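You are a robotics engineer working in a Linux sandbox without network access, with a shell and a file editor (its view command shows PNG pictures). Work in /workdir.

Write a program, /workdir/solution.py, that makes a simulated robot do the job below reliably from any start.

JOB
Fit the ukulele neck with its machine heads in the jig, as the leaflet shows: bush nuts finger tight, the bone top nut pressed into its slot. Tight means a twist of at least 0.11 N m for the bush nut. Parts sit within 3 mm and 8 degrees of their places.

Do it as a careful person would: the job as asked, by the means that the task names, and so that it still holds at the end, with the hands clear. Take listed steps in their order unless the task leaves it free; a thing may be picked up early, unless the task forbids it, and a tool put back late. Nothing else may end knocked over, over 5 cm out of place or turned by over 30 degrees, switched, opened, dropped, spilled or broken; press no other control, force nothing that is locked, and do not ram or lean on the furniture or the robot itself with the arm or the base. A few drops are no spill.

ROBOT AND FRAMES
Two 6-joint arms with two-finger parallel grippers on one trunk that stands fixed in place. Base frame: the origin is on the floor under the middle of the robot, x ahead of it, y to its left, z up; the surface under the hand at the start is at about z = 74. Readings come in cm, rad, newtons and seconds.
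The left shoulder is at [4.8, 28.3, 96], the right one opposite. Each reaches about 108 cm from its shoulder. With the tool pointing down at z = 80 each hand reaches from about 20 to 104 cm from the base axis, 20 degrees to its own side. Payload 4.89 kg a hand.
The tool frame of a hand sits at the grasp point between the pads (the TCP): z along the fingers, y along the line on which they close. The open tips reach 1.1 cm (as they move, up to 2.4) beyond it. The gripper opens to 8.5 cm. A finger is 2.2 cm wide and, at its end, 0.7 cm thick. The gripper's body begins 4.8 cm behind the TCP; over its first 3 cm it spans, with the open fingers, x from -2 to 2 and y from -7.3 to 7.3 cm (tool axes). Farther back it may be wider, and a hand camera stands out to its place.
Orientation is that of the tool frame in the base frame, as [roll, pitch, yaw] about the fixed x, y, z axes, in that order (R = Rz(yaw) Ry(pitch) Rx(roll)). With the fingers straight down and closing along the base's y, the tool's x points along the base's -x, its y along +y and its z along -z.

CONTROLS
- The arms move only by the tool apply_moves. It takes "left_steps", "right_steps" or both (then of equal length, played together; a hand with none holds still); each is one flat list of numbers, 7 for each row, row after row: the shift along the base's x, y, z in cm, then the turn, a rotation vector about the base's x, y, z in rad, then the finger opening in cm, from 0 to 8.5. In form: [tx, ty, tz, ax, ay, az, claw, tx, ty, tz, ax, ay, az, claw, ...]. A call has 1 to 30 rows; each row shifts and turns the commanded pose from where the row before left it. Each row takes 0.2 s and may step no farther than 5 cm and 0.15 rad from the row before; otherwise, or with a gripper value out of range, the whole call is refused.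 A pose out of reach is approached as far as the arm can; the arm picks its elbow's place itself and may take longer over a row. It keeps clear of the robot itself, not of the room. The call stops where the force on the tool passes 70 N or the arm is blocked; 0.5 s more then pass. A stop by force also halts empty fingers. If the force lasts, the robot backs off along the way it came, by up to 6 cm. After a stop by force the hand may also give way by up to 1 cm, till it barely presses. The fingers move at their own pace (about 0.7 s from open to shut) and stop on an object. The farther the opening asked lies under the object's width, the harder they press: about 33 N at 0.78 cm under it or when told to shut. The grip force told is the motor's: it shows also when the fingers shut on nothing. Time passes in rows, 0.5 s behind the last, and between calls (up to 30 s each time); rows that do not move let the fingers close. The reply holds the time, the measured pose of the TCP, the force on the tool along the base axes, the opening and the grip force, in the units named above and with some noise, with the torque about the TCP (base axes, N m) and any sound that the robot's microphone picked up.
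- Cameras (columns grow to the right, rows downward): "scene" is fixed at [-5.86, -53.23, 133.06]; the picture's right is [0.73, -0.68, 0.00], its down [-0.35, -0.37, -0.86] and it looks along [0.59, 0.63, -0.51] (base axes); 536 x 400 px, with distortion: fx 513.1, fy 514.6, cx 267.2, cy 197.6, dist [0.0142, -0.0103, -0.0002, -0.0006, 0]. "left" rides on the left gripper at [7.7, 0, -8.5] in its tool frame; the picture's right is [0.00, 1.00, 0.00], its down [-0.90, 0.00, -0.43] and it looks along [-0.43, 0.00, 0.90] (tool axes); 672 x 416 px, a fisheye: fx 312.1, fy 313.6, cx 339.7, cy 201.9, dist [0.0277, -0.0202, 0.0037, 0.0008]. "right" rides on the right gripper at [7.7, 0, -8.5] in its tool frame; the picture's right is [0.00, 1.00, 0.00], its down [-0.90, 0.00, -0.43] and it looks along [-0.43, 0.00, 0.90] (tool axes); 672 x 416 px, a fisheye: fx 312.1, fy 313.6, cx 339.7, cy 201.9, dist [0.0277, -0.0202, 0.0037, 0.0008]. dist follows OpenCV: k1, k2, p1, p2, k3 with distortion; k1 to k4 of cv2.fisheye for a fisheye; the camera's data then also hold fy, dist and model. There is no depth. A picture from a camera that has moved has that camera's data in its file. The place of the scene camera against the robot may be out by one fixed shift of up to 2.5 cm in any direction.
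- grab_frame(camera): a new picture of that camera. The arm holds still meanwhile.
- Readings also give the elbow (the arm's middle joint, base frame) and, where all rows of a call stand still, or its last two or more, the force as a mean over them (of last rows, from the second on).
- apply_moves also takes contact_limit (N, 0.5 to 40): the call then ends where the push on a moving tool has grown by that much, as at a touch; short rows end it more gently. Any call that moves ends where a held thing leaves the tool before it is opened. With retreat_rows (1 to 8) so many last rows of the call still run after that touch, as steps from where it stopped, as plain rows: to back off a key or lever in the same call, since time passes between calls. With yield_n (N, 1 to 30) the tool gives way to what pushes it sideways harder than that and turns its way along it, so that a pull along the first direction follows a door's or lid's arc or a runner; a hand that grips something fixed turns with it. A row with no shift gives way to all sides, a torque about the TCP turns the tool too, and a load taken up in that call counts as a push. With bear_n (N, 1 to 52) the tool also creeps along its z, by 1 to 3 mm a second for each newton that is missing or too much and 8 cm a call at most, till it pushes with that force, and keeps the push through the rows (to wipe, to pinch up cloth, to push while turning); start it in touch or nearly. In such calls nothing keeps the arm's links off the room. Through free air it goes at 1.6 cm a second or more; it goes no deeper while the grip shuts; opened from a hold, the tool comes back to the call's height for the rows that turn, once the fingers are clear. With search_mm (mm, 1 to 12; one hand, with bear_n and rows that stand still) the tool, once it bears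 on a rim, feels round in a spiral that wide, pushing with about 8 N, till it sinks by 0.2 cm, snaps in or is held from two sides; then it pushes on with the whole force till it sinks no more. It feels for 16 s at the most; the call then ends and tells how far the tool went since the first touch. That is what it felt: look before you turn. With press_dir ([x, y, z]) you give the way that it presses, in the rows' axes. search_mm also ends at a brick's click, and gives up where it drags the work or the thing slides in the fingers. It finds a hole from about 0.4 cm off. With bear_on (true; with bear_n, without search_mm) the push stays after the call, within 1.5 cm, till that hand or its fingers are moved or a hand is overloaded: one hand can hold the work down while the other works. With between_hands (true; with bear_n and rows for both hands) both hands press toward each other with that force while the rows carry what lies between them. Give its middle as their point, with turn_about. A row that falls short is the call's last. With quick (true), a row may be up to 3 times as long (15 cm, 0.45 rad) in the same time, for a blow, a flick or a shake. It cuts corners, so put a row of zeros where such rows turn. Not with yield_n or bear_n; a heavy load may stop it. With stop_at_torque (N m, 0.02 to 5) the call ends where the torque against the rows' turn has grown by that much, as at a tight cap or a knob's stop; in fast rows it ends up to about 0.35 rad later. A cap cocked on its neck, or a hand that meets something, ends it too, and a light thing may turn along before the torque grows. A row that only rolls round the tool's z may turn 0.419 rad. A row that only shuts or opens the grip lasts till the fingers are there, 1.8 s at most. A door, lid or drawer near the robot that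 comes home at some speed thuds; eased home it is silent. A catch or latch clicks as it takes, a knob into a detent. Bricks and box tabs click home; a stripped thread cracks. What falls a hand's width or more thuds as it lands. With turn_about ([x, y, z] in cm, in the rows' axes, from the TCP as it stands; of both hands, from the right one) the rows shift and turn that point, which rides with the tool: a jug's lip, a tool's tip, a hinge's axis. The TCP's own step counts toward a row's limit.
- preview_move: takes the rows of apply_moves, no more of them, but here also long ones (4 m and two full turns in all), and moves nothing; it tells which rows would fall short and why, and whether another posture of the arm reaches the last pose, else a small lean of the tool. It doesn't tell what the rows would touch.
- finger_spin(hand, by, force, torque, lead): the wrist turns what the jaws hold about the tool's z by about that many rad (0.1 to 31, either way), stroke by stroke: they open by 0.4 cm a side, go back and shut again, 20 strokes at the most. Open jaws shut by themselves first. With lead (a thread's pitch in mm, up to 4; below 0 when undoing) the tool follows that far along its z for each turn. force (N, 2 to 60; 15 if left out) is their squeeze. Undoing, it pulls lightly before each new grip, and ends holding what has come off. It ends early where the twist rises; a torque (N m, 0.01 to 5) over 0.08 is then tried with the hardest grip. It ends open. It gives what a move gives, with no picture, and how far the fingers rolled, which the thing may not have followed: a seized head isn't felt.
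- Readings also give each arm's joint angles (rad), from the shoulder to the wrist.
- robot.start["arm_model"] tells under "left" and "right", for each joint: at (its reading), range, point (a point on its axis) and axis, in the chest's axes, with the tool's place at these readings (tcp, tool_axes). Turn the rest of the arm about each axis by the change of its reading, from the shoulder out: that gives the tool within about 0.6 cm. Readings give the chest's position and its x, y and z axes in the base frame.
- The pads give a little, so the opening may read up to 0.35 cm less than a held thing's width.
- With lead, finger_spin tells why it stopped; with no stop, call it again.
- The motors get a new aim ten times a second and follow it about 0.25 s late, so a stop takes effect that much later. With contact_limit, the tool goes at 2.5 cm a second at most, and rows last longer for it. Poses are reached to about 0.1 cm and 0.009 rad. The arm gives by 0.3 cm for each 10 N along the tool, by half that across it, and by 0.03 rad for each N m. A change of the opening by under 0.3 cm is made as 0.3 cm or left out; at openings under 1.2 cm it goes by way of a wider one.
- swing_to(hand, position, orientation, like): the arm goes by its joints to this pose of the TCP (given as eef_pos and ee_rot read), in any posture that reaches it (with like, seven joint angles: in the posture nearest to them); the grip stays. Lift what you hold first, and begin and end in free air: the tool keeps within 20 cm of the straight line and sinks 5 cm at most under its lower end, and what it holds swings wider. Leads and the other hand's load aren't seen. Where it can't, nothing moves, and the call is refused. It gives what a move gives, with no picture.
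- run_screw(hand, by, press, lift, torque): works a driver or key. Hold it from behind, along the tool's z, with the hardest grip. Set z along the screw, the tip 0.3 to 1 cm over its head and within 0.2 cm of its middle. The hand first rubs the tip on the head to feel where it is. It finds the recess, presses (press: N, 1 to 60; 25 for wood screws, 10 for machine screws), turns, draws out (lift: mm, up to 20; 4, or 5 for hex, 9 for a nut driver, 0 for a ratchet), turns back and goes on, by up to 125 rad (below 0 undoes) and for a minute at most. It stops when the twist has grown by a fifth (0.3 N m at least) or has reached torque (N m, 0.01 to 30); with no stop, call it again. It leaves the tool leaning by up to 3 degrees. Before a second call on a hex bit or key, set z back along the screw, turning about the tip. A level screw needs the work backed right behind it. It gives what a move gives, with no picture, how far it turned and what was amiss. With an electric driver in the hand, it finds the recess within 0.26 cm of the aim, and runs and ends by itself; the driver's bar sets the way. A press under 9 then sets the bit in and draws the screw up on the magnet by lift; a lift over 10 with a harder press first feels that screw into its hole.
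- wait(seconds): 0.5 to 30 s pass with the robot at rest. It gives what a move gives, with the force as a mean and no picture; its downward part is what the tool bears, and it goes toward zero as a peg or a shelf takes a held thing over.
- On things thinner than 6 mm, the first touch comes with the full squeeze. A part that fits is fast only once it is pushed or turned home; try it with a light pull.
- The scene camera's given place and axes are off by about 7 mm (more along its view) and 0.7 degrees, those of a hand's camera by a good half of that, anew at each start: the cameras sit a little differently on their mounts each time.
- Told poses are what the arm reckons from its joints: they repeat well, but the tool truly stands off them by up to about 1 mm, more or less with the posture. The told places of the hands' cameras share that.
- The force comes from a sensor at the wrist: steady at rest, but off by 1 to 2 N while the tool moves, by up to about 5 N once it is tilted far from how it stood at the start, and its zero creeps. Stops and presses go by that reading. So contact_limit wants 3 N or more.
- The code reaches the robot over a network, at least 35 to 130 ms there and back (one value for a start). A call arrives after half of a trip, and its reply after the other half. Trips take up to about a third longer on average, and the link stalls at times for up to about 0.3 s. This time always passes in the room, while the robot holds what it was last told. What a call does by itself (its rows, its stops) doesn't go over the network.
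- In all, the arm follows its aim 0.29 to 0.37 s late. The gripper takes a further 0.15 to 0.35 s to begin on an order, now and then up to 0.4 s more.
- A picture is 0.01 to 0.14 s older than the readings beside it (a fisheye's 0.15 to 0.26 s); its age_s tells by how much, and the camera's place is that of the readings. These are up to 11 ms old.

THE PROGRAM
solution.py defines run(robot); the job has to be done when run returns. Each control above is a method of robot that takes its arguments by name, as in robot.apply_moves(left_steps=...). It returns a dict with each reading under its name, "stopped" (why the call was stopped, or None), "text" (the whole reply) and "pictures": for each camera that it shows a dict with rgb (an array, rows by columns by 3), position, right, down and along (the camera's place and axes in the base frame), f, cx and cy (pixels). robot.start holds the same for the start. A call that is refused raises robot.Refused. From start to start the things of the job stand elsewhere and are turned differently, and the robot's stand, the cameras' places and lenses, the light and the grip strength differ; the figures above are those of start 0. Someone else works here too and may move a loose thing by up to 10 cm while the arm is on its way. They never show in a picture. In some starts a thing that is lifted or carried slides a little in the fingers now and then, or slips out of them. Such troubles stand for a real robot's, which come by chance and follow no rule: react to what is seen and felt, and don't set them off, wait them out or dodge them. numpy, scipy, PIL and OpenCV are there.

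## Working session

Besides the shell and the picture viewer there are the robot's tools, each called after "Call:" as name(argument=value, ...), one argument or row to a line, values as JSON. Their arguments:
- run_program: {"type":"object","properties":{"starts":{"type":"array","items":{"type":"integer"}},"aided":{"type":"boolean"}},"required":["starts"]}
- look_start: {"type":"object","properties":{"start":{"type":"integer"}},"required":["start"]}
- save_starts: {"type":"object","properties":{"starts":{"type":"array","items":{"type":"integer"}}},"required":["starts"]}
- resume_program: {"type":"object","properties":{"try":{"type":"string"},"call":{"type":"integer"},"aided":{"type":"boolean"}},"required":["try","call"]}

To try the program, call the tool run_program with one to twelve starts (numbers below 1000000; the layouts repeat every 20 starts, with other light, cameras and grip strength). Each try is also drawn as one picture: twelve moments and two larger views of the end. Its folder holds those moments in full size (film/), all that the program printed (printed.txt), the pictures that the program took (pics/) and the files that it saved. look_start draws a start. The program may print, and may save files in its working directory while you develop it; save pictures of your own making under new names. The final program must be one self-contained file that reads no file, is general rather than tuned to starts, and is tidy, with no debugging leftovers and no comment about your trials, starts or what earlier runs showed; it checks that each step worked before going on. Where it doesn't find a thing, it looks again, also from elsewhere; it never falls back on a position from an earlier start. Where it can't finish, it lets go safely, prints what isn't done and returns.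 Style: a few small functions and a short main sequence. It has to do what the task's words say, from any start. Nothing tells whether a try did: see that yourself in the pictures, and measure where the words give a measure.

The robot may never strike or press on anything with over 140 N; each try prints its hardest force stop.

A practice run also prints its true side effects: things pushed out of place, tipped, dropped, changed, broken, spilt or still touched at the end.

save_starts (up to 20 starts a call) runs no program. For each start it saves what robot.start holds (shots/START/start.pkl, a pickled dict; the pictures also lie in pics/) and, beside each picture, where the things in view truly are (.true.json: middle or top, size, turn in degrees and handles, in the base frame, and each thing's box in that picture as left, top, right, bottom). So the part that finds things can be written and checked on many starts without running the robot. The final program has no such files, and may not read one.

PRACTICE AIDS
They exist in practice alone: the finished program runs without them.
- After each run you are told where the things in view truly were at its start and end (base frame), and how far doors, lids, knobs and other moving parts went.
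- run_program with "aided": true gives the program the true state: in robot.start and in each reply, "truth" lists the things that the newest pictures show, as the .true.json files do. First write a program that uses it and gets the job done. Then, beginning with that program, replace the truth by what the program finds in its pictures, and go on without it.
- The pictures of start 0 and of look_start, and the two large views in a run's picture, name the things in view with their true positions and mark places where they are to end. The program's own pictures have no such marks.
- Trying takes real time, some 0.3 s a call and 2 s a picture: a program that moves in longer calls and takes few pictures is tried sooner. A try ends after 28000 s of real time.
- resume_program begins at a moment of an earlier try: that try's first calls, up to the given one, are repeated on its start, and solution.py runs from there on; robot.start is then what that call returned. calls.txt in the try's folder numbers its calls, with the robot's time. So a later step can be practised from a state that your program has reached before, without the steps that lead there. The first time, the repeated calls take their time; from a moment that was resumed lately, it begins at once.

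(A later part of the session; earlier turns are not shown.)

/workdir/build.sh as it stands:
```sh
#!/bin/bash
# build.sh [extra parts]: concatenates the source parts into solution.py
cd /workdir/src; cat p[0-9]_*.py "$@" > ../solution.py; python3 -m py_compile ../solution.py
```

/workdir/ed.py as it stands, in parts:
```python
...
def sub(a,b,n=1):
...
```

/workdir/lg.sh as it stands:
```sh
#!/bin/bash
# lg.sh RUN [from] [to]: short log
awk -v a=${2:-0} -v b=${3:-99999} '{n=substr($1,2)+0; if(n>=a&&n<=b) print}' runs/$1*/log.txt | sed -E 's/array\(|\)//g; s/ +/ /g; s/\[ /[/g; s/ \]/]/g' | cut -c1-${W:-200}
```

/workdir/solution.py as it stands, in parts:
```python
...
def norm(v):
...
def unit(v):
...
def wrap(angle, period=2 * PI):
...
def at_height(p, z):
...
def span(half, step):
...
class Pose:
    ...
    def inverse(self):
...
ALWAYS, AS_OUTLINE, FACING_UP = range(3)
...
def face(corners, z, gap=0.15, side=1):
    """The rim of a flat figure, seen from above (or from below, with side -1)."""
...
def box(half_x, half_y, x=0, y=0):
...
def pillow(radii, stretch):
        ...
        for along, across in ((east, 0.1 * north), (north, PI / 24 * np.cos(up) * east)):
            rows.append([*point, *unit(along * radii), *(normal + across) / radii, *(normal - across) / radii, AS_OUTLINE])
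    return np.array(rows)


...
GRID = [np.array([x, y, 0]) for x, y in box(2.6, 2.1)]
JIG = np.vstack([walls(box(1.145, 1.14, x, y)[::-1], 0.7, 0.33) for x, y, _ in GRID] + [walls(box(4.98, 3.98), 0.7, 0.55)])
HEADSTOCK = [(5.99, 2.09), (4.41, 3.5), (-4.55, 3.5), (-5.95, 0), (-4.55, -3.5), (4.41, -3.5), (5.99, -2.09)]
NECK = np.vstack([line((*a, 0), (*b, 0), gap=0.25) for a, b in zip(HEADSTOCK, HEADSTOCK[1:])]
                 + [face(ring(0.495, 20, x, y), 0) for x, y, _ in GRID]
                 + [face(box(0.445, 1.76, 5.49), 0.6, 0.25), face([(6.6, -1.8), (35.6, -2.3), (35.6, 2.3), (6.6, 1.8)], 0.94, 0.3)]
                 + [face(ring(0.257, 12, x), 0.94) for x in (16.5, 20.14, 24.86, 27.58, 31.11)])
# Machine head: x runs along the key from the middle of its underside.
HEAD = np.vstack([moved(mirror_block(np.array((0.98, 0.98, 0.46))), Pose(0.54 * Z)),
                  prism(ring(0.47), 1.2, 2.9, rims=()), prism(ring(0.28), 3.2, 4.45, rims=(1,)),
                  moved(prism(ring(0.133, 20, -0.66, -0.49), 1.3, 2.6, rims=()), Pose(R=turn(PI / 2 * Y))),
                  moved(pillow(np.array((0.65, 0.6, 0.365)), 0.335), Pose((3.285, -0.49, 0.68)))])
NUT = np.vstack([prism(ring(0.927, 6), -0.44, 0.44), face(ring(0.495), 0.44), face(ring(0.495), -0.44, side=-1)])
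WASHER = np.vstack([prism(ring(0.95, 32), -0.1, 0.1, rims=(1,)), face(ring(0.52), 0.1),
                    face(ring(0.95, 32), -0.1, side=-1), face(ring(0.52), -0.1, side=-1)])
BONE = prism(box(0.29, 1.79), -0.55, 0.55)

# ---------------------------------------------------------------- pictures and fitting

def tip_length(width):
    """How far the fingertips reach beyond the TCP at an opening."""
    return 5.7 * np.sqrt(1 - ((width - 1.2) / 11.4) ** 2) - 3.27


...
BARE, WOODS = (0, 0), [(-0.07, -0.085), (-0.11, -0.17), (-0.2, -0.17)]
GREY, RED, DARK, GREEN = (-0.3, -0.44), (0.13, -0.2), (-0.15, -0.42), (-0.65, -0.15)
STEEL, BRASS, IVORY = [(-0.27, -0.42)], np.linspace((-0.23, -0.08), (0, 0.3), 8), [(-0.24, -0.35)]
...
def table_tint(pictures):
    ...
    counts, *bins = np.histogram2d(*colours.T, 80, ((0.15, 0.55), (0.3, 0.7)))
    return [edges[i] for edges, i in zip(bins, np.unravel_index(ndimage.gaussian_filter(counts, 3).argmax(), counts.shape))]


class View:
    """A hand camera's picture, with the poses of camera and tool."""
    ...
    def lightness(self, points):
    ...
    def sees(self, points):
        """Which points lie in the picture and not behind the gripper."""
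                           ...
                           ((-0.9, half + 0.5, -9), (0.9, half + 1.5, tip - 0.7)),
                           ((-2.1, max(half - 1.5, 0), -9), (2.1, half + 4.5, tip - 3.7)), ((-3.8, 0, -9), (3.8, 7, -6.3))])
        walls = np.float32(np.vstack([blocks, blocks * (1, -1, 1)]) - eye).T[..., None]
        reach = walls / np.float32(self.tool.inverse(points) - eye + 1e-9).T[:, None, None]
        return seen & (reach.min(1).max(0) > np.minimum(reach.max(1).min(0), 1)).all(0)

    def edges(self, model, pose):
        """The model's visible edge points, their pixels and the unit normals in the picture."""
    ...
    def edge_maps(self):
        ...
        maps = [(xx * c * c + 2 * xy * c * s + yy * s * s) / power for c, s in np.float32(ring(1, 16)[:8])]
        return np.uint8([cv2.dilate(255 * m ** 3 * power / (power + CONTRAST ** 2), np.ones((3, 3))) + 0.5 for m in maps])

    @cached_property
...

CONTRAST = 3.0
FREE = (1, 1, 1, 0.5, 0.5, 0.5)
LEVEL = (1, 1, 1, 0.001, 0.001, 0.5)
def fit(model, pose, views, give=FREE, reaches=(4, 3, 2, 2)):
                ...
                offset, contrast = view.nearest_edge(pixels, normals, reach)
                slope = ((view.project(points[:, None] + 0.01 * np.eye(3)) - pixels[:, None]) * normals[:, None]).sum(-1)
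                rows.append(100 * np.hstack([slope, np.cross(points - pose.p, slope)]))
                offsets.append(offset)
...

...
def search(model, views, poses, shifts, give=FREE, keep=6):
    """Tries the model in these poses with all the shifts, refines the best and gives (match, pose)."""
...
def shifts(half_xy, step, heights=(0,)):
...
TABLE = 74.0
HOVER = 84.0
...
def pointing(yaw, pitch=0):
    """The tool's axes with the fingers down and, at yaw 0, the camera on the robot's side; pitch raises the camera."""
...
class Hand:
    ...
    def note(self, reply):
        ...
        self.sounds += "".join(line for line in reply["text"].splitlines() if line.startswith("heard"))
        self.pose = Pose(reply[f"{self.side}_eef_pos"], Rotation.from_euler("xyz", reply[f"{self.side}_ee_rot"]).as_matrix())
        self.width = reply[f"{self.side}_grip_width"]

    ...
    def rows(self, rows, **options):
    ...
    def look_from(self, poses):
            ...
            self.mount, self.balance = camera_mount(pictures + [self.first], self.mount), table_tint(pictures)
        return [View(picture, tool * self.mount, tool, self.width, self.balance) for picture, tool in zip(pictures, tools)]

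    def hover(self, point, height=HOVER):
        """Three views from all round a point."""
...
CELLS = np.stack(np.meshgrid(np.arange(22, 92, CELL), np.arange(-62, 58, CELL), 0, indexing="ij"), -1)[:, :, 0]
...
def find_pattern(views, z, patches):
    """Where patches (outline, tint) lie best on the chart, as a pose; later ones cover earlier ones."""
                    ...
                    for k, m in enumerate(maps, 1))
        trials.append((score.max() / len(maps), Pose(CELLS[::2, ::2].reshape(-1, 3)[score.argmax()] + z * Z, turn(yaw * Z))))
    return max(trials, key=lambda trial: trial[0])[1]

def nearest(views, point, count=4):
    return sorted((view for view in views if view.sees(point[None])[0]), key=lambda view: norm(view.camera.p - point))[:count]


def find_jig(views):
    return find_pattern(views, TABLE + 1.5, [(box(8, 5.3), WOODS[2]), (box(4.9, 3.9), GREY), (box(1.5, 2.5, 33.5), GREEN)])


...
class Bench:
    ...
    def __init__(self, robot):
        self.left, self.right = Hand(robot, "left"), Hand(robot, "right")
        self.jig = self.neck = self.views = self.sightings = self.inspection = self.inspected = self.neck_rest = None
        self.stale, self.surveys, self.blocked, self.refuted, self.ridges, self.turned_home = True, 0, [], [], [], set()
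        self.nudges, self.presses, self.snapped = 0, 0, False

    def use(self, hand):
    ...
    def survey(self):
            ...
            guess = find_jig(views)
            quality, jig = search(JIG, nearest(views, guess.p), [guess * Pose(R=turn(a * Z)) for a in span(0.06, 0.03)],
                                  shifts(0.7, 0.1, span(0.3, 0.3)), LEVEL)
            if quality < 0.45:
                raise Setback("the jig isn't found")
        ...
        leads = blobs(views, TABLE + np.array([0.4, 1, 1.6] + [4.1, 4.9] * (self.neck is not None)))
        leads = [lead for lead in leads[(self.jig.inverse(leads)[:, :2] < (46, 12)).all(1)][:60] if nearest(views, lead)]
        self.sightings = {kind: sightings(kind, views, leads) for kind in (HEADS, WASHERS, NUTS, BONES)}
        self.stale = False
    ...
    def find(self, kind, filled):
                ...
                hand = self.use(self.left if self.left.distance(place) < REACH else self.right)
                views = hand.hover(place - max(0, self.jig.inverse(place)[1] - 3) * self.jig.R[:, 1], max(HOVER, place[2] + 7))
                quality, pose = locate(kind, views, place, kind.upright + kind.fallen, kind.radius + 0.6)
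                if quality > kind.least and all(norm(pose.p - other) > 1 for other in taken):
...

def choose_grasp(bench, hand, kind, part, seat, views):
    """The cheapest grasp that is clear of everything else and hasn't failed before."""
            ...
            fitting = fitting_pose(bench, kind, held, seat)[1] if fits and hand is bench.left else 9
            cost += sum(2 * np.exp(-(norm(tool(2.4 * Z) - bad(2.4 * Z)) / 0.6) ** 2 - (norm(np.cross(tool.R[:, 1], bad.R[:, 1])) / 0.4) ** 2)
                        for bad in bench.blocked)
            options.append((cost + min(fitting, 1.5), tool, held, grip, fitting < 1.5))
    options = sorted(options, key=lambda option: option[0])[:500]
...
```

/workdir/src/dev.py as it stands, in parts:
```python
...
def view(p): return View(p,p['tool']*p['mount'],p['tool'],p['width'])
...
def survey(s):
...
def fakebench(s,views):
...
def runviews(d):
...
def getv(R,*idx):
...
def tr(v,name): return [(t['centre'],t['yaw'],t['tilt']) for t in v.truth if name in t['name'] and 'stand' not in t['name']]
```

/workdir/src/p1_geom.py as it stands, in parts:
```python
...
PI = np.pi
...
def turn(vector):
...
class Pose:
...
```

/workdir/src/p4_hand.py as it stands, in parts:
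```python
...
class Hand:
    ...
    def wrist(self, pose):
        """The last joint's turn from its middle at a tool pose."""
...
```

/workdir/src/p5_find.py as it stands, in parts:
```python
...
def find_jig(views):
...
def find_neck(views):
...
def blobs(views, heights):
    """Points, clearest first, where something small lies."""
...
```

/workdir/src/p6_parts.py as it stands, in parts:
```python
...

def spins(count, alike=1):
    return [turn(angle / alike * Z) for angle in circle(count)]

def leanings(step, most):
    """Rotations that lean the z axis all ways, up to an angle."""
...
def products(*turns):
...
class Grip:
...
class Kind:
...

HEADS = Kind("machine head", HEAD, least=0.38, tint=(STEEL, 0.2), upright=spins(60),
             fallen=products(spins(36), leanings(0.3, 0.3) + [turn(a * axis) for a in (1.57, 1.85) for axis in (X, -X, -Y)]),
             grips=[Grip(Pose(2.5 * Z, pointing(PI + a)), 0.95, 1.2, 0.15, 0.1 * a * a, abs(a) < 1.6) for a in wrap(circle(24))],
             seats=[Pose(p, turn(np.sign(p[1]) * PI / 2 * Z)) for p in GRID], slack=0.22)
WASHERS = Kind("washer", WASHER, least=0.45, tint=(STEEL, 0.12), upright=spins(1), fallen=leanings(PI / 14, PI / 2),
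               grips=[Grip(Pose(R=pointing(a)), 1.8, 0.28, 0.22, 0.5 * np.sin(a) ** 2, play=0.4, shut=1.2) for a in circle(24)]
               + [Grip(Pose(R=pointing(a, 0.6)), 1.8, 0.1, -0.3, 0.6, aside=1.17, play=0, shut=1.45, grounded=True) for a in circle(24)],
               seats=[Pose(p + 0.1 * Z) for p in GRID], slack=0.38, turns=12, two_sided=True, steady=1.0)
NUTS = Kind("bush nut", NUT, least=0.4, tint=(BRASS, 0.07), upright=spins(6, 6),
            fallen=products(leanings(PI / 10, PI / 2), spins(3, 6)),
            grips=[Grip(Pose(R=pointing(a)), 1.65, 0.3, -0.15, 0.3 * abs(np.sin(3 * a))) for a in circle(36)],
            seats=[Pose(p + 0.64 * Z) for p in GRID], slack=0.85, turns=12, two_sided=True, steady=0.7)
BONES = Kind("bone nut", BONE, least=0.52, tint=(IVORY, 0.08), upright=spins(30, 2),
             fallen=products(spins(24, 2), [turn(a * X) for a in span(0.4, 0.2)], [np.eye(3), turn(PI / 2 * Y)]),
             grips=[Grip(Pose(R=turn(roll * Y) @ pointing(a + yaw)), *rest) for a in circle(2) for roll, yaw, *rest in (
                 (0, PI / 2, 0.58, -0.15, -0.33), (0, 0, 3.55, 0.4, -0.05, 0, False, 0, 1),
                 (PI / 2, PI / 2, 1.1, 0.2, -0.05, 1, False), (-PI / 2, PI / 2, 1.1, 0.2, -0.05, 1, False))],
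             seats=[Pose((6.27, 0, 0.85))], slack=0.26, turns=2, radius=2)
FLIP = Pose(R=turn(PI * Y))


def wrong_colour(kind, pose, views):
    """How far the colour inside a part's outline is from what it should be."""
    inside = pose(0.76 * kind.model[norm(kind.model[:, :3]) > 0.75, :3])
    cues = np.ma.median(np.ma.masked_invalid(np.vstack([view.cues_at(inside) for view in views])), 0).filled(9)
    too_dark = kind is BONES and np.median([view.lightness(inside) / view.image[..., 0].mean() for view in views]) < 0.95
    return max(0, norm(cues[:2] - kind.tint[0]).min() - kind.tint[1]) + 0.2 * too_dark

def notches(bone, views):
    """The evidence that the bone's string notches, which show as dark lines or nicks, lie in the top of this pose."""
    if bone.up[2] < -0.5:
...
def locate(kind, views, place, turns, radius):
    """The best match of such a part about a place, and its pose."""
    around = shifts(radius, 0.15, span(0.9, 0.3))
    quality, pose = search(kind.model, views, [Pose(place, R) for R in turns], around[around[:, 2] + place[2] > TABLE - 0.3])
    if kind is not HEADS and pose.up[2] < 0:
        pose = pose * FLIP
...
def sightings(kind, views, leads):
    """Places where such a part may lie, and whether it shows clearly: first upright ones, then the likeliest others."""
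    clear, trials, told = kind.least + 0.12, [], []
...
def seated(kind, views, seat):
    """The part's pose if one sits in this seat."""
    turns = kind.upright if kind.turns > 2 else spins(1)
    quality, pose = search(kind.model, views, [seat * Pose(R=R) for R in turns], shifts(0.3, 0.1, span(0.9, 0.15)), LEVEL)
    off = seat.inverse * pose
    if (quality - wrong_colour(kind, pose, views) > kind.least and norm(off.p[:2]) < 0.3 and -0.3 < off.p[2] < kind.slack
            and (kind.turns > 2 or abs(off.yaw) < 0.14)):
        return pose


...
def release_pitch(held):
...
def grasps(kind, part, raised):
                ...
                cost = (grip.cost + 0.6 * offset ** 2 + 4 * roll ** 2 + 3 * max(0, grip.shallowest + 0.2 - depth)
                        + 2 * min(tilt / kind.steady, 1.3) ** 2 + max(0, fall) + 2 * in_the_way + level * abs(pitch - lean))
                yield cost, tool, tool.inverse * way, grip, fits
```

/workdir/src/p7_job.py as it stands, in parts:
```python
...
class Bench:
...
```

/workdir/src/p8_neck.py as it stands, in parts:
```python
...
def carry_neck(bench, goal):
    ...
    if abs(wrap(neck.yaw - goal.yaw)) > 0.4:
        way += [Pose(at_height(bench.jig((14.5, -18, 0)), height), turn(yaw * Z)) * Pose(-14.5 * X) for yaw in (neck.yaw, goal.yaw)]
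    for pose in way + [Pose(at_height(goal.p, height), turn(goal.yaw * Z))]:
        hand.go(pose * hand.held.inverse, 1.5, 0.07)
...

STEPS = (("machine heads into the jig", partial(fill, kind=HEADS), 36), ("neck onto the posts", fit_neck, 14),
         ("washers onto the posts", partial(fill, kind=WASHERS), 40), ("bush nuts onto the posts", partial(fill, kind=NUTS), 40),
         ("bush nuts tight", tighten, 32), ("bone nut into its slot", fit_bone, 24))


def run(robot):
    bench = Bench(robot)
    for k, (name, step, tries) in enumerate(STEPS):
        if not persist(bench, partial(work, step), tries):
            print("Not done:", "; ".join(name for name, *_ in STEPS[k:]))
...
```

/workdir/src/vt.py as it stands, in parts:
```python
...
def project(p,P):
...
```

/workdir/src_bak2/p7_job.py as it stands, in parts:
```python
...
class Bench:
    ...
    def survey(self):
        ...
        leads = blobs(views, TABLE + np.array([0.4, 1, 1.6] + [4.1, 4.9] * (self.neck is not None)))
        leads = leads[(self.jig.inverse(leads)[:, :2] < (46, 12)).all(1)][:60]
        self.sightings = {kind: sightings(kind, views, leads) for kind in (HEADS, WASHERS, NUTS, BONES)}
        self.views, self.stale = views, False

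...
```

```bash
cd /workdir; for r in 223 224 233; do python3 - <<EOF
L=open('runs/052_start$r/log.txt').read().splitlines()
for i,l in enumerate(L):
    if 'weigh' in l and i and ('take -> True' in L[i-1]):
        a=l.split('weigh')[1].split()
        if float(a[1])-float(a[2])>1.45: print('== $r');print('\n'.join(x[:190] for x in L[i-7:i+2]))
EOF
done; W=190 ./lg.sh 052_start226 300 345 | grep -v seated | grep -E "locate|choose|PRINT|take|insert"; W=190 ./lg.sh 052_start235 400 460 | grep -E "locate|choose|PRINT|take|insert"
```

```text
== 223
[74 132s]    seated machine head 0.21[-0.01  0.08 -0.74] False
[80 160s] locate machine head [#76,#78,#80] array([52.07, 28.23, 74.04]) [492] 1.80 -> [0.64,<[52.04 28.18 74.1 ] y-79.4 t0.0>]
[80 160s] choose_grasp -> [<[52.04 28.18 77.83] y-79.4 t180.0>,<[0.   0.   3.73] y-0.0 t180.0>,grip0.95,True]
[82 166s] feel left array([-0.03, -0.02, -3.62]) 0.50 -> 0.08
[84 168s]    weigh -1.2 -1.12 None
[85 171s] feel left array([-0. , -0. , -2.5]) 0.25 -> 0.01
[86 173s] take -> True
[88 175s]    weigh 0.4 0.37 -1.12
[89 177s] feel left array([-0. , -0. , -0.6]) -> 0.08
== 224
[300 448s]    seated machine head 0.26[-0.07  0.11 -0.74] False
[306 476s] locate machine head [#302,#304,#306] array([54.78, 27.41, 74.06]) [492] 1.80 -> [0.65,<[54.75 27.39 74.04] y13.5 t0.0>]
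[306 476s] choose_grasp -> [<[54.75 27.39 77.77] y73.5 t180.0>,<[ 0.   -0.    3.73] y60.0 t180.0>,grip0.95,True]
[308 484s] feel left array([ 0.08,  0.04, -3.68]) 0.50 -> 0.07
[310 486s]    weigh -0.8 -0.84 -0.75
[311 489s] feel left array([ 0. ,  0. , -2.5]) 0.25 -> 0.04
[312 490s] take -> True
[314 493s]    weigh 0.8 0.87 -0.84
[315 494s] feel left array([-0. , -0. , -0.6]) -> 0.14
== 233
[375 605s]    seated bush nut 0.36[-0.13  0.07 -0.44] False
[383 626s] locate bush nut [#379,#381,#383] array([ 67.31, -17.93,  74.43]) [225] 1.80 -> [0.76,<[ 67.25 -17.95  74.5 ] y27.7 t0.0>]
[383 626s] choose_grasp -> [<[ 67.78 -17.67  76.63] y-152.3 t180.0>,<[ 0.6  -0.    2.13] y180.0 t180.0>,grip1.65,False]
[385 632s] feel right array([-0.02, -0.  , -4.81]) 0.50 -> 0.04
[387 635s]    weigh -0.8 -0.79 -0.38
[388 638s] feel right array([-0. , -0. , -2.5]) 0.25 -> -0.07
[389 640s] take -> True
[391 642s]    weigh 1.4 0.91 -0.79
[393 644s] feel right array([-0. , -0. , -0.6]) -> 0.57
[300 492s] locate washer [#296,#298,#300] [63.46, -7.43, 75.62] [138] 1.80 -> [0.81,<[63.31 -7.51 75.68] y2.5 t0.0>]
[300 492s] choose_grasp -> [<[63.31 -7.51 77.82] y-177.5 t180.0>,<[0. 0. 2.14] y-180.0 t180.0>,grip1.8,True]
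[306 506s] take -> True
[317 522s] insert -> True
[332 563s] locate washer [#328,#330,#332] [33.35, -34.04, 75.02] [138] 1.80 -> [0.41,<[32.62 -34.29 74.81] y-10.4 t84.6>]
[332 563s] PRINT Trying again: a washer isn't where it was last seen
[402 622s] locate washer [#398,#400,#402] [63.35, 3.38, 75.62] [138] 1.80 -> [0.77,<[63.33 3.31 75.7] y-0.5 t0.0>]
[402 622s] choose_grasp -> [<[63.33 3.31 77.84] y179.5 t180.0>,<[0. 0. 2.14] y180.0 t180.0>,grip1.8,True]
[409 635s] take -> True
[419 650s] insert -> True
[434 688s] locate washer [#430,#432,#434] [72.09, 54.58, 76.26] [138] 1.80 -> [0.30,<[70.45 52.81 75.72] y-3.3 t69.3>]
[434 688s] PRINT Trying again: a washer isn't where it was last seen
```

```bash
cd /workdir; cat src/dev.py; cat lint.py; cat ed.py
```

```text
import sys,glob,pickle,time,os
os.environ['OMP_NUM_THREADS']='1';os.environ['OPENBLAS_NUM_THREADS']='1'
for f in sorted(glob.glob('/workdir/src/p[0-9]_*.py')): exec(compile(open(f).read(),f,'exec'))
from vt import tile
np.set_printoptions(suppress=True,precision=3,linewidth=200)
Pose.__repr__=lambda s:f"<{s.p.round(2)} yaw {np.degrees(s.yaw):.1f} tilt {np.degrees(s.tilt):.1f}>"
def loadrun(d):
    LOG,TR=pickle.load(open(d+'/log.pkl','rb'))
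    fs=sorted(f for f in glob.glob(d+'/pics/*.png') if '/000_' not in f)
    assert len(fs)==len(LOG)
    for f,p in zip(fs,LOG):
        p['file']=f;p['tool']=Pose(p['p'],p['R']);p['told']=Pose(p['position'],Rotation.from_matrix(np.array([p['right'],p['down'],p['along']]).T).as_matrix())
        p['rgb']=cv2.imread(f)[:,:,::-1].copy()
    if os.path.exists(d+'/mount.pkl'): M={k:Pose(*v) for k,v in pickle.load(open(d+'/mount.pkl','rb')).items()}
    else:
        M={}
        for side in('left','right'):
            ps=[p for p in LOG if p['side']==side and p['tag']=='survey'];q,M[side]=camera_mount(ps,ps[0]['tool'].inverse*ps[0]['told']);print(d,side,round(q,2),M[side].p,np.degrees(Rotation.from_matrix(M[side].R).as_euler('xyz')))
        pickle.dump({k:(m.p,m.R) for k,m in M.items()},open(d+'/mount.pkl','wb'))
    for p in LOG: p['mount']=M[p['side']]
    return LOG,TR
def view(p): return View(p,p['tool']*p['mount'],p['tool'],p['width'])
def groups(LOG,name):
    ps=[p for p in LOG if p['tag']==name];return [ps[i:i+3] for i in range(0,len(ps),3)]
def draw(v,model,pose,half=45,S=4,c=None,dots=True):
    c=np.round(v.project(pose.p if c is None else c)).astype(int)
    im=cv2.warpAffine(v.rgb[:,:,::-1].astype(np.uint8),np.array([[S,0,S*(half-c[0])],[0,S,S*(half-c[1])]],float),(2*half*S,2*half*S),flags=cv2.INTER_CUBIC)
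    if model is not None and dots:
        for q in v.edges(model,pose)[1]: cv2.circle(im,tuple(np.round((q-c+half)*S).astype(int)),1,(0,255,0),-1)
    return im
def flat(v,pose,x0,x1,y0,y1,z=0,res=.02,grid=1):
    xs=np.arange(x0,x1,res);ys=np.arange(y1,y0,-res);P=pose(np.stack([*np.meshgrid(xs,ys),np.full((len(ys),len(xs)),z)],-1))
    im=v.sample(v.project(P),np.ascontiguousarray(v.rgb[:,:,::-1]).astype(np.uint8))
    if grid:
        o=im.copy()
        for a in np.arange(np.ceil(x0),x1,grid): k=int(round((a-x0)/res));cv2.line(o,(k,0),(k,9999),(255,255,0),1);cv2.putText(im,'%g'%a,(k+1,10),0,.35,(0,0,255),1)
        for a in np.arange(np.ceil(y0),y1,grid): k=int(round((y1-a)/res));cv2.line(o,(0,k),(9999,k),(255,255,0),1);cv2.putText(im,'%g'%a,(0,k-1),0,.35,(0,0,255),1)
        im=cv2.addWeighted(im,.8,o,.2,0)
    return im
def fitdims(f,D,S,cols=range(6),iters=4):
    D=np.array(D,float)
    for it in range(iters):
        A=[];b=[];m=f(D);dm=[]
        for e in np.eye(len(D)):
            for h in(1e-4,-1e-4):
                m2=f(D+h*e)
                if m2.shape==m.shape: dm.append((m2[:,:3]-m[:,:3])/h);break
        for s in S:
            V,P=s;s[1]=P=fit(m,P,V,reaches=(3,2));JD=[];JP=[];o=[];W=P(m[:,:3])
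            for v in V:
                pts,px,n,l=v.edges(m,P)
                if not len(pts): continue
                idx=[np.argmin(norm(W-p)) for p in pts];off,c=v.nearest_edge(px,n,2.5);w=np.sqrt(l*c**2/(c**2+9)/(1+(off/.7)**2))
                sl=((v.project(pts[:,None]+.01*np.eye(3))-px[:,None])*n[:,None]).sum(-1)*100
                JP.append(np.hstack([sl,np.cross(pts-P.p,sl)])*w[:,None]);JD.append(np.array([((d[idx]@P.R.T)*sl).sum(1) for d in dm]).T*w[:,None]);o.append(off*w)
            JP,JD,o=map(np.concatenate,(JP,JD,o));JP=JP[:,list(cols)]
            K=lambda B:B-JP@np.linalg.lstsq(JP,B,rcond=1e-4)[0];A.append(K(JD));b.append(K(o))
        D=D+np.linalg.lstsq(np.vstack(A+[np.eye(len(D))*10]),np.r_[np.concatenate(b),np.zeros(len(D))],rcond=None)[0]
    print('D',D,np.array([match(f(D),P,V) for V,P in S]));return D
def loadv(f): return [View(d,Pose(*d['cam']),Pose(*d['tool']),d['width']) for d in pickle.load(open(f,'rb'))]
def survey(s):
    d=glob.glob(f'/workdir/runs/02[56]_start{20+s}')[0];V=loadv(d+'/survey.pkl')
    for G in(V[:6],V[6:]):
        b=table_tint([dict(rgb=v.rgb) for v in G])
        for v in G: v.balance=b
    return V,pickle.load(open(d+'/truth.pkl','rb'))[0]
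JIGS=[(64,9.6),(64,9.6),(64,14.6),(69,14.6),(74,19.6),(69,14.6),(74,9.6),(69,9.6),(69,4.6),(69,19.6),(64,9.6),(64,4.6),(69,19.6),(74,19.6),(74,14.6),(74,24.6),(64,14.6),(64,14.6),(74,14.6),(69,9.6)]
import warnings;warnings.simplefilter('ignore')

class Fake: pass
def fakebench(s,views):
    b=Bench.__new__(Bench);b.views=views;b.jig=Pose((*JIGS[s],75.2),turn(-PI/2*Z));b.blocked=[];b.ridges=[];b.neck=None
    for side,y in(('left',42),('right',-42)):
        h=Hand.__new__(Hand);h.base=np.array([6,y,0.]);h.side=side;setattr(b,side,h)
    return b
def drawgrasp(v,K,P,tool,w,half=70,S=2):
    im=draw(v,K.model,P,half,S);c=np.round(v.project(P.p)).astype(int)
    for sg in(1,-1):
        t=tip_length(w);q=tool(np.array([(-1.1,sg*w/2,t),(1.1,sg*w/2,t),(1.1,sg*(w/2+.7),t),(-1.1,sg*(w/2+.7),t)]))
        cv2.polylines(im,[np.int32((v.project(q)-c+half)*S)],True,(255,0,255),1)
    a,b=np.int32((v.project(tool(np.array([(0,0,t),(2,0,t)])))-c+half)*S);cv2.line(im,tuple(a),tuple(b),(0,255,255),1)
    return im
def runviews(d):
    d=glob.glob(f'/workdir/runs/{d}*')[0];out={}
    with open(d+'/views.pkl','rb') as f:
        while True:
            try: p=pickle.load(f)
            except EOFError: break
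            p['dir']=d;out[p['index']]=p
    fs=sorted((f for f in glob.glob(d+'/pics/*.png') if '/000_' not in f),key=lambda f:int(os.path.basename(f).split('_')[0]))
    if len(fs)==len(out)+2: fs=fs[2:]
    if len(fs)!=len(out): print('WARNING pics',len(fs),'views',len(out))
    for f,k in zip(fs,sorted(out)): out[k]['file']=f
    return out
def getv(R,*idx):
    V=[]
    for i in idx:
        p=R[i];f=p['file']
        v=View(dict(p,rgb=cv2.imread(f)[:,:,::-1].copy()),Pose(*p['cam']),Pose(*p['tool']),p['width'],p['balance']);v.truth=p['truth'];V.append(v)
    return V
def tr(v,name): return [(t['centre'],t['yaw'],t['tilt']) for t in v.truth if name in t['name'] and 'stand' not in t['name']]
import dis,builtins,sys,types,importlib.util
spec=importlib.util.spec_from_file_location('s','/workdir/solution.py');m=importlib.util.module_from_spec(spec);sys.modules['s']=m;spec.loader.exec_module(m)
code=compile(open('/workdir/solution.py').read(),'s','exec');used=set();attrs=set();stored=set()
def walk(c):
    for i in dis.get_instructions(c):
        if i.opname in('LOAD_GLOBAL','LOAD_NAME'):
            used.add(i.argval)
            if i.opname=='LOAD_GLOBAL' and not hasattr(m,i.argval) and not hasattr(builtins,i.argval): print('undefined',c.co_name,i.argval)
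        if i.opname in('LOAD_ATTR','LOAD_METHOD'): attrs.add(i.argval)
        if i.opname=='STORE_ATTR': stored.add(i.argval)
    for k in c.co_consts:
        if isinstance(k,types.CodeType): walk(k)
walk(code)
print('unused globals',[n for n in vars(m) if n not in used and not n.startswith('__')])
print('unused attrs',[a for a in stored if a not in attrs],[f'{c.__name__}.{n}' for c in vars(m).values() if isinstance(c,type) and c.__module__=='s' for n in vars(c) if not n.startswith('__') and n not in attrs])
import glob
def sub(a,b,n=1):
    fs=[f for f in glob.glob('/workdir/src/p[0-9]_*.py') if a in open(f).read()]
    assert len(fs)==1,(fs,a)
    s=open(fs[0]).read();assert s.count(a)==n,(fs,a,s.count(a));open(fs[0],'w').write(s.replace(a,b))
```

```bash
cd /workdir; cp -r src src_bak4; python3 - <<'EOF'
from ed import sub
sub('''    return np.max(1 - lights[:, 4:-4].min(1) / lights[:, [0, 1, -2, -1]].mean(1)) - 0.03''',
'''    beside = lights[:, [0, 1, -2, -1]].mean(1)
    return np.max((beside - lights[:, 4:-4].min(1)) / np.maximum(beside, 1)) - 0.03''')
sub('''        """A tool pose on bare table, in reach of both hands, that leaves room for the hand."""''',
'''        """A tool pose on bare table, in reach of both hands, that leaves room for the hand.

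        It is turned sideways, so that the wrist can take the part again either way round."""''')
sub('''        sideways = PI / 2 * np.sign(-hand.base[1]) * (pitch > 0.5)
''','''        sideways = PI / 2 * np.sign(-hand.base[1])
''')
EOF
./build.sh; awk 'length>120{print FILENAME":"FNR": "length}' src/p*; cat > src/t16.py <<'EOF'
from dev import *
R=runviews('052_start234');idx=sorted(R)
V=getv(R,997,999,1001)
sv=[i for i in idx if 904<i<960][:12];print(sv)
b=fakebench(14,getv(R,*sv));b.neck=b.jig*NECK_SEAT
q,P=locate(BONES,V,np.array([62.62,9.98,74.4]),BONES.upright+BONES.fallen,2.6);print(q,P,tr(V[0],'bone'),[notches(w,V) for w in(P,P*FLIP)])
seat=b.neck*BONES.seats[0]
for a in(0,PI/2,-PI/2,PI):
    Q=Pose(P.p,turn(a*Z)@P.R)
    tool,held,grip,fits=choose_grasp(b,b.left,BONES,Q,seat,[])
    print(np.degrees(a),tool,held,grip.width,fits,release_pitch(held),b.left.wrist(tool))
print(b.free_spot(b.left,-.3),b.free_spot(b.right,0),b.free_spot(b.left,0))
EOF
cd src; cp ../vt.py . 2>/dev/null; python3 t16.py
```

```text
src/p2_models.py:67: 123
src/p2_models.py:81: 123
src/p2_models.py:85: 131
src/p3_view.py:27: 124
src/p3_view.py:64: 124
src/p3_view.py:101: 122
src/p3_view.py:133: 121
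src/p4_hand.py:34: 125
src/p4_hand.py:144: 123
src/p5_find.py:30: 125
src/p5_find.py:35: 126
src/p5_find.py:39: 123
src/p6_parts.py:49: 125
src/p6_parts.py:50: 129
src/p6_parts.py:53: 127
src/p6_parts.py:54: 137
src/p6_parts.py:73: 121
src/p6_parts.py:91: 125
src/p6_parts.py:117: 122
src/p6_parts.py:119: 121
src/p6_parts.py:203: 124
src/p7_job.py:33: 121
src/p7_job.py:61: 127
src/p7_job.py:108: 141
src/p8_neck.py:34: 132
src/p8_neck.py:223: 129
[909, 911, 913, 915, 917, 919, 923, 925, 927, 929, 931, 933]
0.6868415215779311 <[62.59 10.01 74.25] yaw -35.4 tilt 97.6> [([62.7, 9.9, 74.3], -30.0, 90)] [np.float32(0.24867424), np.float32(-0.014884939)]
0.0 <[62.7   9.91 76.4 ] yaw 149.7 tilt 173.1> <[0.4  0.   2.12] yaw -180.0 tilt 75.6> 3.55 False (np.float64(-0.3), np.float64(1.5229175320702022)) -0.01192175506968729
90.0 <[62.94 10.57 76.54] yaw 60.1 tilt 154.2> <[0.4  0.   2.35] yaw -180.0 tilt 108.2> 3.55 False (np.float64(1.22), np.float64(0.03291753207021187)) -1.5933141606865346
-90.0 <[62.23  9.45 76.54] yaw -119.9 tilt 154.2> <[0.4  0.   2.35] yaw -180.0 tilt 108.2> 3.55 False (np.float64(1.22), np.float64(0.032917532070205126)) 1.5686221152755842
180.0 <[62.22 10.25 76.54] yaw 150.1 tilt 154.2> <[0.6  0.   2.25] yaw -180.0 tilt 108.2> 3.55 False (np.float64(1.22), np.float64(0.03291753207021187)) -0.012867370042499715
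<[62.5 10.  74. ] yaw 60.5 tilt 162.8> <[62.5  8.5 74. ] yaw -48.2 tilt 180.0> <[62.5 10.  74. ] yaw 60.5 tilt 180.0>
```

```bash
cd /workdir; rm -f src/vt.py.bak; python3 - <<'EOF'
from ed import sub
sub('''            rows.append([*point, *unit(along * radii), *(normal + across) / radii, *(normal - across) / radii, AS_OUTLINE])
''','''            faces = (normal + across) / radii, (normal - across) / radii
            rows.append(np.r_[point, unit(along * radii), faces[0], faces[1], AS_OUTLINE])
''')
sub('''JIG = np.vstack([walls(box(1.145, 1.14, x, y)[::-1], 0.7, 0.33) for x, y, _ in GRID] + [walls(box(4.98, 3.98), 0.7, 0.55)])
''','''JIG = np.vstack([walls(box(1.145, 1.14, x, y)[::-1], 0.7, 0.33) for x, y, _ in GRID]
                + [walls(box(4.98, 3.98), 0.7, 0.55)])
''')
sub('''                 + [face(box(0.445, 1.76, 5.49), 0.6, 0.25), face([(6.6, -1.8), (35.6, -2.3), (35.6, 2.3), (6.6, 1.8)], 0.94, 0.3)]
''','''                 + [face(box(0.445, 1.76, 5.49), 0.6, 0.25)]
                 + [face([(6.6, -1.8), (35.6, -2.3), (35.6, 2.3), (6.6, 1.8)], 0.94, 0.3)]
''')
sub('''    return [edges[i] for edges, i in zip(bins, np.unravel_index(ndimage.gaussian_filter(counts, 3).argmax(), counts.shape))]
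''','''    peak = np.unravel_index(ndimage.gaussian_filter(counts, 3).argmax(), counts.shape)
    return [edges[i] for edges, i in zip(bins, peak)]
''')
sub('''                           ((-2.1, max(half - 1.5, 0), -9), (2.1, half + 4.5, tip - 3.7)), ((-3.8, 0, -9), (3.8, 7, -6.3))])
        walls = np.float32(np.vstack([blocks, blocks * (1, -1, 1)]) - eye).T[..., None]
        reach = walls / np.float32''','''                           ((-2.1, max(half - 1.5, 0), -9), (2.1, half + 4.5, tip - 3.7)),
                           ((-3.8, 0, -9), (3.8, 7, -6.3))])
        sides = np.float32(np.vstack([blocks, blocks * (1, -1, 1)]) - eye).T[..., None]
        reach = sides / np.float32''')
sub('''        return np.uint8([cv2.dilate(255 * m ** 3 * power / (power + CONTRAST ** 2), np.ones((3, 3))) + 0.5 for m in maps])
''','''        clearness = power / (power + CONTRAST ** 2)
        return np.uint8([cv2.dilate(255 * m ** 3 * clearness, np.ones((3, 3))) + 0.5 for m in maps])
''')
sub('''                slope = ((view.project(points[:, None] + 0.01 * np.eye(3)) - pixels[:, None]) * normals[:, None]).sum(-1)
''','''                nudged = view.project(points[:, None] + 0.01 * np.eye(3))
                slope = ((nudged - pixels[:, None]) * normals[:, None]).sum(-1)
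''')
sub('''CONTRAST = 3.0
FREE =''','''FREE =''')
sub('''# ---------------------------------------------------------------- pictures and fitting

''','''# ---------------------------------------------------------------- pictures and fitting

CONTRAST = 3.0


''')
sub('''        self.pose = Pose(reply[f"{self.side}_eef_pos"], Rotation.from_euler("xyz", reply[f"{self.side}_ee_rot"]).as_matrix())
''','''        axes = Rotation.from_euler("xyz", reply[f"{self.side}_ee_rot"])
        self.pose = Pose(reply[f"{self.side}_eef_pos"], axes.as_matrix())
''')
sub('''        return [View(picture, tool * self.mount, tool, self.width, self.balance) for picture, tool in zip(pictures, tools)]
''','''        return [View(picture, tool * self.mount, tool, self.width, self.balance)
                for picture, tool in zip(pictures, tools)]
''')
sub('''        trials.append((score.max() / len(maps), Pose(CELLS[::2, ::2].reshape(-1, 3)[score.argmax()] + z * Z, turn(yaw * Z))))
''','''        place = CELLS[::2, ::2].reshape(-1, 3)[score.argmax()] + z * Z
        trials.append((score.max(), Pose(place, turn(yaw * Z))))
''')
sub('''    return sorted((view for view in views if view.sees(point[None])[0]), key=lambda view: norm(view.camera.p - point))[:count]
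''','''    views = [view for view in views if view.sees(point[None])[0]]
    return sorted(views, key=lambda view: norm(view.camera.p - point))[:count]
''')
sub('''    return find_pattern(views, TABLE + 1.5, [(box(8, 5.3), WOODS[2]), (box(4.9, 3.9), GREY), (box(1.5, 2.5, 33.5), GREEN)])
''','''    board, pockets, pad = box(8, 5.3), box(4.9, 3.9), box(1.5, 2.5, 33.5)
    return find_pattern(views, TABLE + 1.5, [(board, WOODS[2]), (pockets, GREY), (pad, GREEN)])
''')
s=open('src/p6_parts.py').read()
a=s.index('HEADS = Kind(');b=s.index('FLIP = ')
s=s[:a]+'''HEADS = Kind(
    "machine head", HEAD, least=0.38, tint=(STEEL, 0.2), upright=spins(60),
    fallen=products(spins(36), leanings(0.3, 0.3) + [turn(a * axis) for a in (1.57, 1.85) for axis in (X, -X, -Y)]),
    grips=[Grip(Pose(2.5 * Z, pointing(PI + a)), 0.95, 1.2, 0.15, 0.1 * a * a, abs(a) < 1.6) for a in wrap(circle(24))],
    seats=[Pose(p, turn(np.sign(p[1]) * PI / 2 * Z)) for p in GRID], slack=0.22)
WASHERS = Kind(
    "washer", WASHER, least=0.45, tint=(STEEL, 0.12), upright=spins(1), fallen=leanings(PI / 14, PI / 2),
    grips=[Grip(Pose(R=pointing(a)), 1.8, 0.28, 0.22, 0.5 * np.sin(a) ** 2, play=0.4, shut=1.2) for a in circle(24)]
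    + [Grip(Pose(R=pointing(a, 0.6)), 1.8, 0.1, -0.3, 0.6, aside=1.17, play=0, shut=1.45, grounded=True)
       for a in circle(24)],
    seats=[Pose(p + 0.1 * Z) for p in GRID], slack=0.38, turns=12, two_sided=True, steady=1.0)
NUTS = Kind(
    "bush nut", NUT, least=0.4, tint=(BRASS, 0.07), upright=spins(6, 6),
    fallen=products(leanings(PI / 10, PI / 2), spins(3, 6)),
    grips=[Grip(Pose(R=pointing(a)), 1.65, 0.3, -0.15, 0.3 * abs(np.sin(3 * a))) for a in circle(36)],
    seats=[Pose(p + 0.64 * Z) for p in GRID], slack=0.85, turns=12, two_sided=True, steady=0.7)
BONES = Kind(
    "bone nut", BONE, least=0.52, tint=(IVORY, 0.08), upright=spins(30, 2),
    fallen=products(spins(24, 2), [turn(a * X) for a in span(0.4, 0.2)], [np.eye(3), turn(PI / 2 * Y)]),
    grips=[Grip(Pose(R=pointing(a + PI / 2)), 0.58, -0.15, -0.33) for a in circle(2)]
    + [Grip(Pose(R=pointing(a)), 3.55, 0.4, -0.05, fits=False, play=1) for a in circle(2)]
    + [Grip(Pose(R=turn(roll * Y) @ pointing(a + PI / 2)), 1.1, 0.2, -0.05, 1, fits=False)
       for a in circle(2) for roll in (PI / 2, -PI / 2)],
    seats=[Pose((6.27, 0, 0.85))], slack=0.26, turns=2, radius=2)
'''+s[b:]
open('src/p6_parts.py','w').write(s)
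sub('''    """The evidence that the bone's string notches, which show as dark lines or nicks, lie in the top of this pose."""''',
    '''    """The evidence that the string notches, which show as dark lines or nicks, lie in the top of this pose."""''')
sub('''    too_dark = kind is BONES and np.median([view.lightness(inside) / view.image[..., 0].mean() for view in views]) < 0.95
''','''    too_dark = kind is BONES and np.median([v.lightness(inside) / v.image[..., 0].mean() for v in views]) < 0.95
''')
sub('''    quality, pose = search(kind.model, views, [Pose(place, R) for R in turns], around[around[:, 2] + place[2] > TABLE - 0.3])
''','''    around = around[around[:, 2] + place[2] > TABLE - 0.3]
    quality, pose = search(kind.model, views, [Pose(place, R) for R in turns], around)
''')
sub('''    """Places where such a part may lie, and whether it shows clearly: first upright ones, then the likeliest others."""''',
    '''    """Places where such a part may lie, and whether it shows clearly: first upright ones, then the others."""''')
sub('''    turns = kind.upright if kind.turns > 2 else spins(1)
    quality, pose = search(kind.model, views, [seat * Pose(R=R) for R in turns], shifts(0.3, 0.1, span(0.9, 0.15)), LEVEL)
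    off = seat.inverse * pose
    if (quality - wrong_colour(kind, pose, views) > kind.least and norm(off.p[:2]) < 0.3 and -0.3 < off.p[2] < kind.slack
            and (kind.turns > 2 or abs(off.yaw) < 0.14)):
        return pose
''','''    guesses = [seat * Pose(R=R) for R in (kind.upright if kind.turns > 2 else spins(1))]
    quality, pose = search(kind.model, views, guesses, shifts(0.3, 0.1, span(0.9, 0.15)), LEVEL)
    off = seat.inverse * pose
    in_place = norm(off.p[:2]) < 0.3 and -0.3 < off.p[2] < kind.slack and (kind.turns > 2 or abs(off.yaw) < 0.14)
    return pose if in_place and quality - wrong_colour(kind, pose, views) > kind.least else None
''')
sub('''                        + 2 * min(tilt / kind.steady, 1.3) ** 2 + max(0, fall) + 2 * in_the_way + level * abs(pitch - lean))
''','''                        + 2 * min(tilt / kind.steady, 1.3) ** 2 + max(0, fall) + 2 * in_the_way
                        + level * abs(pitch - lean))
''')
sub('''        self.jig = self.neck = self.views = self.sightings = self.inspection = self.inspected = self.neck_rest = None
        self.stale, self.surveys, self.blocked, self.refuted, self.ridges, self.turned_home = True, 0, [], [], [], set()
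        self.nudges, self.presses, self.snapped = 0, 0, False
''','''        self.jig = self.neck = None                 # their poses; the neck's only while it sits on the jig
        self.neck_rest = None                       # where the neck lay
        self.views = self.sightings = None          # the last survey, and the loose parts in it
        self.surveys, self.stale = 0, True
        self.inspection = self.inspected = None     # the last close views of the jig, and the reply they go with
        self.blocked = []                           # tool poses at which a grasp failed
        self.refuted = []                           # places where a closer look found nothing
        self.ridges = []                            # where the washers' ridges stand
        self.turned_home = set()                    # the nuts that have reached the torque
        self.nudges, self.presses, self.snapped = 0, 0, False
''')
sub('''            quality, jig = search(JIG, nearest(views, guess.p), [guess * Pose(R=turn(a * Z)) for a in span(0.06, 0.03)],
                                  shifts(0.7, 0.1, span(0.3, 0.3)), LEVEL)
''','''            guesses = [guess * Pose(R=turn(a * Z)) for a in span(0.06, 0.03)]
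            quality, jig = search(JIG, nearest(views, guess.p), guesses, shifts(0.7, 0.1, span(0.3, 0.3)), LEVEL)
''')
sub('''        leads = [lead for lead in leads[(self.jig.inverse(leads)[:, :2] < (46, 12)).all(1)][:60] if nearest(views, lead)]
''','''        leads = leads[(self.jig.inverse(leads)[:, :2] < (46, 12)).all(1)]
        leads = [lead for lead in leads[:60] if nearest(views, lead)]
''')
sub('''                views = hand.hover(place - max(0, self.jig.inverse(place)[1] - 3) * self.jig.R[:, 1], max(HOVER, place[2] + 7))
''','''                clear_of_leaflet = place - max(0, self.jig.inverse(place)[1] - 3) * self.jig.R[:, 1]
                views = hand.hover(clear_of_leaflet, max(HOVER, place[2] + 7))
''')
sub('''            cost += sum(2 * np.exp(-(norm(tool(2.4 * Z) - bad(2.4 * Z)) / 0.6) ** 2 - (norm(np.cross(tool.R[:, 1], bad.R[:, 1])) / 0.4) ** 2)
                        for bad in bench.blocked)
''','''            cost += 2 * sum(alike(tool, failed) for failed in bench.blocked)
''')
sub('''def choose_grasp(''','''def alike(tool, other):
    """How nearly two tool poses put the fingertips in the same places, from 0 to 1."""
    apart, askew = norm(tool(2.4 * Z) - other(2.4 * Z)), norm(np.cross(tool.R[:, 1], other.R[:, 1]))
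    return np.exp(-(apart / 0.6) ** 2 - (askew / 0.4) ** 2)


def choose_grasp(''')
sub('''def spins(count, alike=1):
    return [turn(angle / alike * Z) for angle in circle(count)]''','''def spins(count, symmetry=1):
    return [turn(angle / symmetry * Z) for angle in circle(count)]''')
sub('''        way += [Pose(at_height(bench.jig((14.5, -18, 0)), height), turn(yaw * Z)) * Pose(-14.5 * X) for yaw in (neck.yaw, goal.yaw)]
''','''        pivot = at_height(bench.jig((14.5, -18, 0)), height)
        way += [Pose(pivot, turn(yaw * Z)) * Pose(-14.5 * X) for yaw in (neck.yaw, goal.yaw)]
''')
s=open('src/p8_neck.py').read()
a=s.index('STEPS = (');b=s.index('def run(robot)')
s=s[:a]+'''STEPS = (("machine heads into the jig", partial(fill, kind=HEADS), 36),
         ("neck onto the posts", fit_neck, 14),
         ("washers onto the posts", partial(fill, kind=WASHERS), 40),
         ("bush nuts onto the posts", partial(fill, kind=NUTS), 40),
         ("bush nuts tight", tighten, 32),
         ("bone nut into its slot", fit_bone, 24))


'''+s[b:]
open('src/p8_neck.py','w').write(s)
EOF
./build.sh; awk 'length>120{print FILENAME":"FNR": "length}' src/p*; python3 lint.py; grep -n "^# ------" solution.py -B3 | head -60
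```

```text
unused globals ['run']
unused attrs [] []
16-PI = np.pi
17-
18-
19:# ---------------------------------------------------------------- geometry
--
94-        return between(self.up, Z)
95-
96-
97:# ---------------------------------------------------------------- edge models
--
194-BONE = prism(box(0.29, 1.79), -0.55, 0.55)
195-
196-
197:# ---------------------------------------------------------------- pictures and fitting
--
397-    return fit(FINGERS, fingers, [view], (1, 1, 1, 0.1, 0.1, 0.1), (2, 2, 2)).inverse * told
398-
399-
400:# ---------------------------------------------------------------- the hands
--
554-        return View(self.picture(), self.mount, Pose(), self.width)
555-
556-
557:# ---------------------------------------------------------------- finding things
--
613-    peaks = (level == ndimage.maximum_filter(level, 7)) & (level > 0.25)
614-    points = CELLS[peaks] + np.take(heights, np.argmax(levels, 0)[peaks])[:, None] * Z
615-    return points[np.argsort(-level[peaks])]
616:# ---------------------------------------------------------------- the small parts
--
742-    return pose if in_place and quality - wrong_colour(kind, pose, views) > kind.least else None
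743-
744-
745:# ---------------------------------------------------------------- choosing a grasp
--
826-                yield cost, tool, tool.inverse * way, grip, fits
827-
828-
829:# ---------------------------------------------------------------- the bench
--
926-        return tools[np.argmin(cost[best] + 0.2 * clashes)]
927-
928-
929:# ---------------------------------------------------------------- handling
--
1070-    return not empty
1071-
1072-
1073:# ---------------------------------------------------------------- the neck
--
1171-    return False
1172-
1173-
1174:# ---------------------------------------------------------------- tightening and pressing
--
1249-    return False
1250-
1251-
1252:# ---------------------------------------------------------------- the job
```

```bash
cd /workdir; printf '\n\n' >> src/p5_find.py; ./build.sh; python3 - <<'EOF'
import glob,numpy as np,sys,types
def load(d):
    m=types.ModuleType(d);sys.modules[d]=m
    exec(''.join(open(f).read() for f in sorted(glob.glob(f'/workdir/{d}/p[0-9]_*.py'))),m.__dict__);return m
a,b=load('src'),load('src_bak4')
for n in('JIG','NECK','HEAD','NUT','WASHER','BONE'): print(n,np.allclose(getattr(a,n),getattr(b,n)))
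def key(g): return tuple(np.round(np.r_[g.pose.p,g.pose.R.ravel(),g.width,g.depth,g.shallowest,g.cost,g.fits,g.aside,g.play,g.shut,g.grounded],5)+0)
for n in('HEADS','WASHERS','NUTS','BONES'):
    A,B=getattr(a,n),getattr(b,n)
    print(n,sorted(map(key,A.grips))==sorted(map(key,B.grips)),all(getattr(A,k)==getattr(B,k) for k in('name','least','slack','turns','two_sided','steady','radius')),np.allclose(A.fallen,B.fallen),np.allclose(A.upright,B.upright),all(np.allclose(s.p,t.p) and np.allclose(s.R,t.R) for s,t in zip(A.seats,B.seats)))
EOF
cat > src/t17.py <<'EOF'
from dev import *
V,T=survey(14);b=fakebench(14,V)
print(find_jig(V),find_neck(V))
leads=blobs(V,TABLE+np.array([.4,1,1.6]))[:12]
print([(p.round(1),c) for p,c in sightings(HEADS,V,leads)][:4])
R=runviews('052_start234');W=getv(R,991,993,995);b.neck=Pose((73.95,14.61,77.66),turn(-PI/2*Z))
print([seated(NUTS,W,s) for s in b.seats(NUTS)],seated(BONES,W,b.seats(BONES)[0]))
W=getv(R,997,999,1001);q,P=locate(BONES,W,np.array([62.62,9.98,74.4]),BONES.upright+BONES.fallen,2.6)
t=choose_grasp(b,b.left,BONES,P,b.seats(BONES)[0],[])[0];b.blocked=[t];print(t,choose_grasp(b,b.left,BONES,P,b.seats(BONES)[0],[])[0])
EOF
cd src; python3 t17.py; cd ..; python3 lint.py; ./build.sh x5.py; uptime; free -m
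```

```text
JIG True
NECK True
HEAD True
NUT True
WASHER True
BONE True
HEADS True True True True True
WASHERS True True True True True
NUTS True True True True True
BONES True True True True True
<[74.  14.5 75.5] yaw -90.0 tilt 0.0> <[55.5 -6.  77. ] yaw -90.0 tilt 0.0>
[(array([52. , 29.2, 74.1]), np.True_), (array([61.4, 13.7, 74. ]), np.True_), (array([63.1,  5.4, 74. ]), np.True_), (array([62.5, 21. , 74.1]), np.True_)]
[<[71.84 17.24 78.29] yaw -47.5 tilt 0.0>, <[71.84 12.04 78.3 ] yaw -49.0 tilt 0.0>, <[76.04 12.05 78.28] yaw -48.1 tilt 0.0>, <[76.03 17.23 78.29] yaw -48.5 tilt 0.0>] None
<[62.4  10.09 76.29] yaw 149.8 tilt 179.3> <[62.19 10.2  76.54] yaw 149.5 tilt 154.2>
unused globals ['run']
unused attrs [] []
 03:32:37 up 16:19,  0 users,  load average: 0.54, 0.15, 0.05
               total        used        free      shared  buff/cache   available
Mem:            3984         407        3473          13         352        3576
Swap:              0           0           0
```

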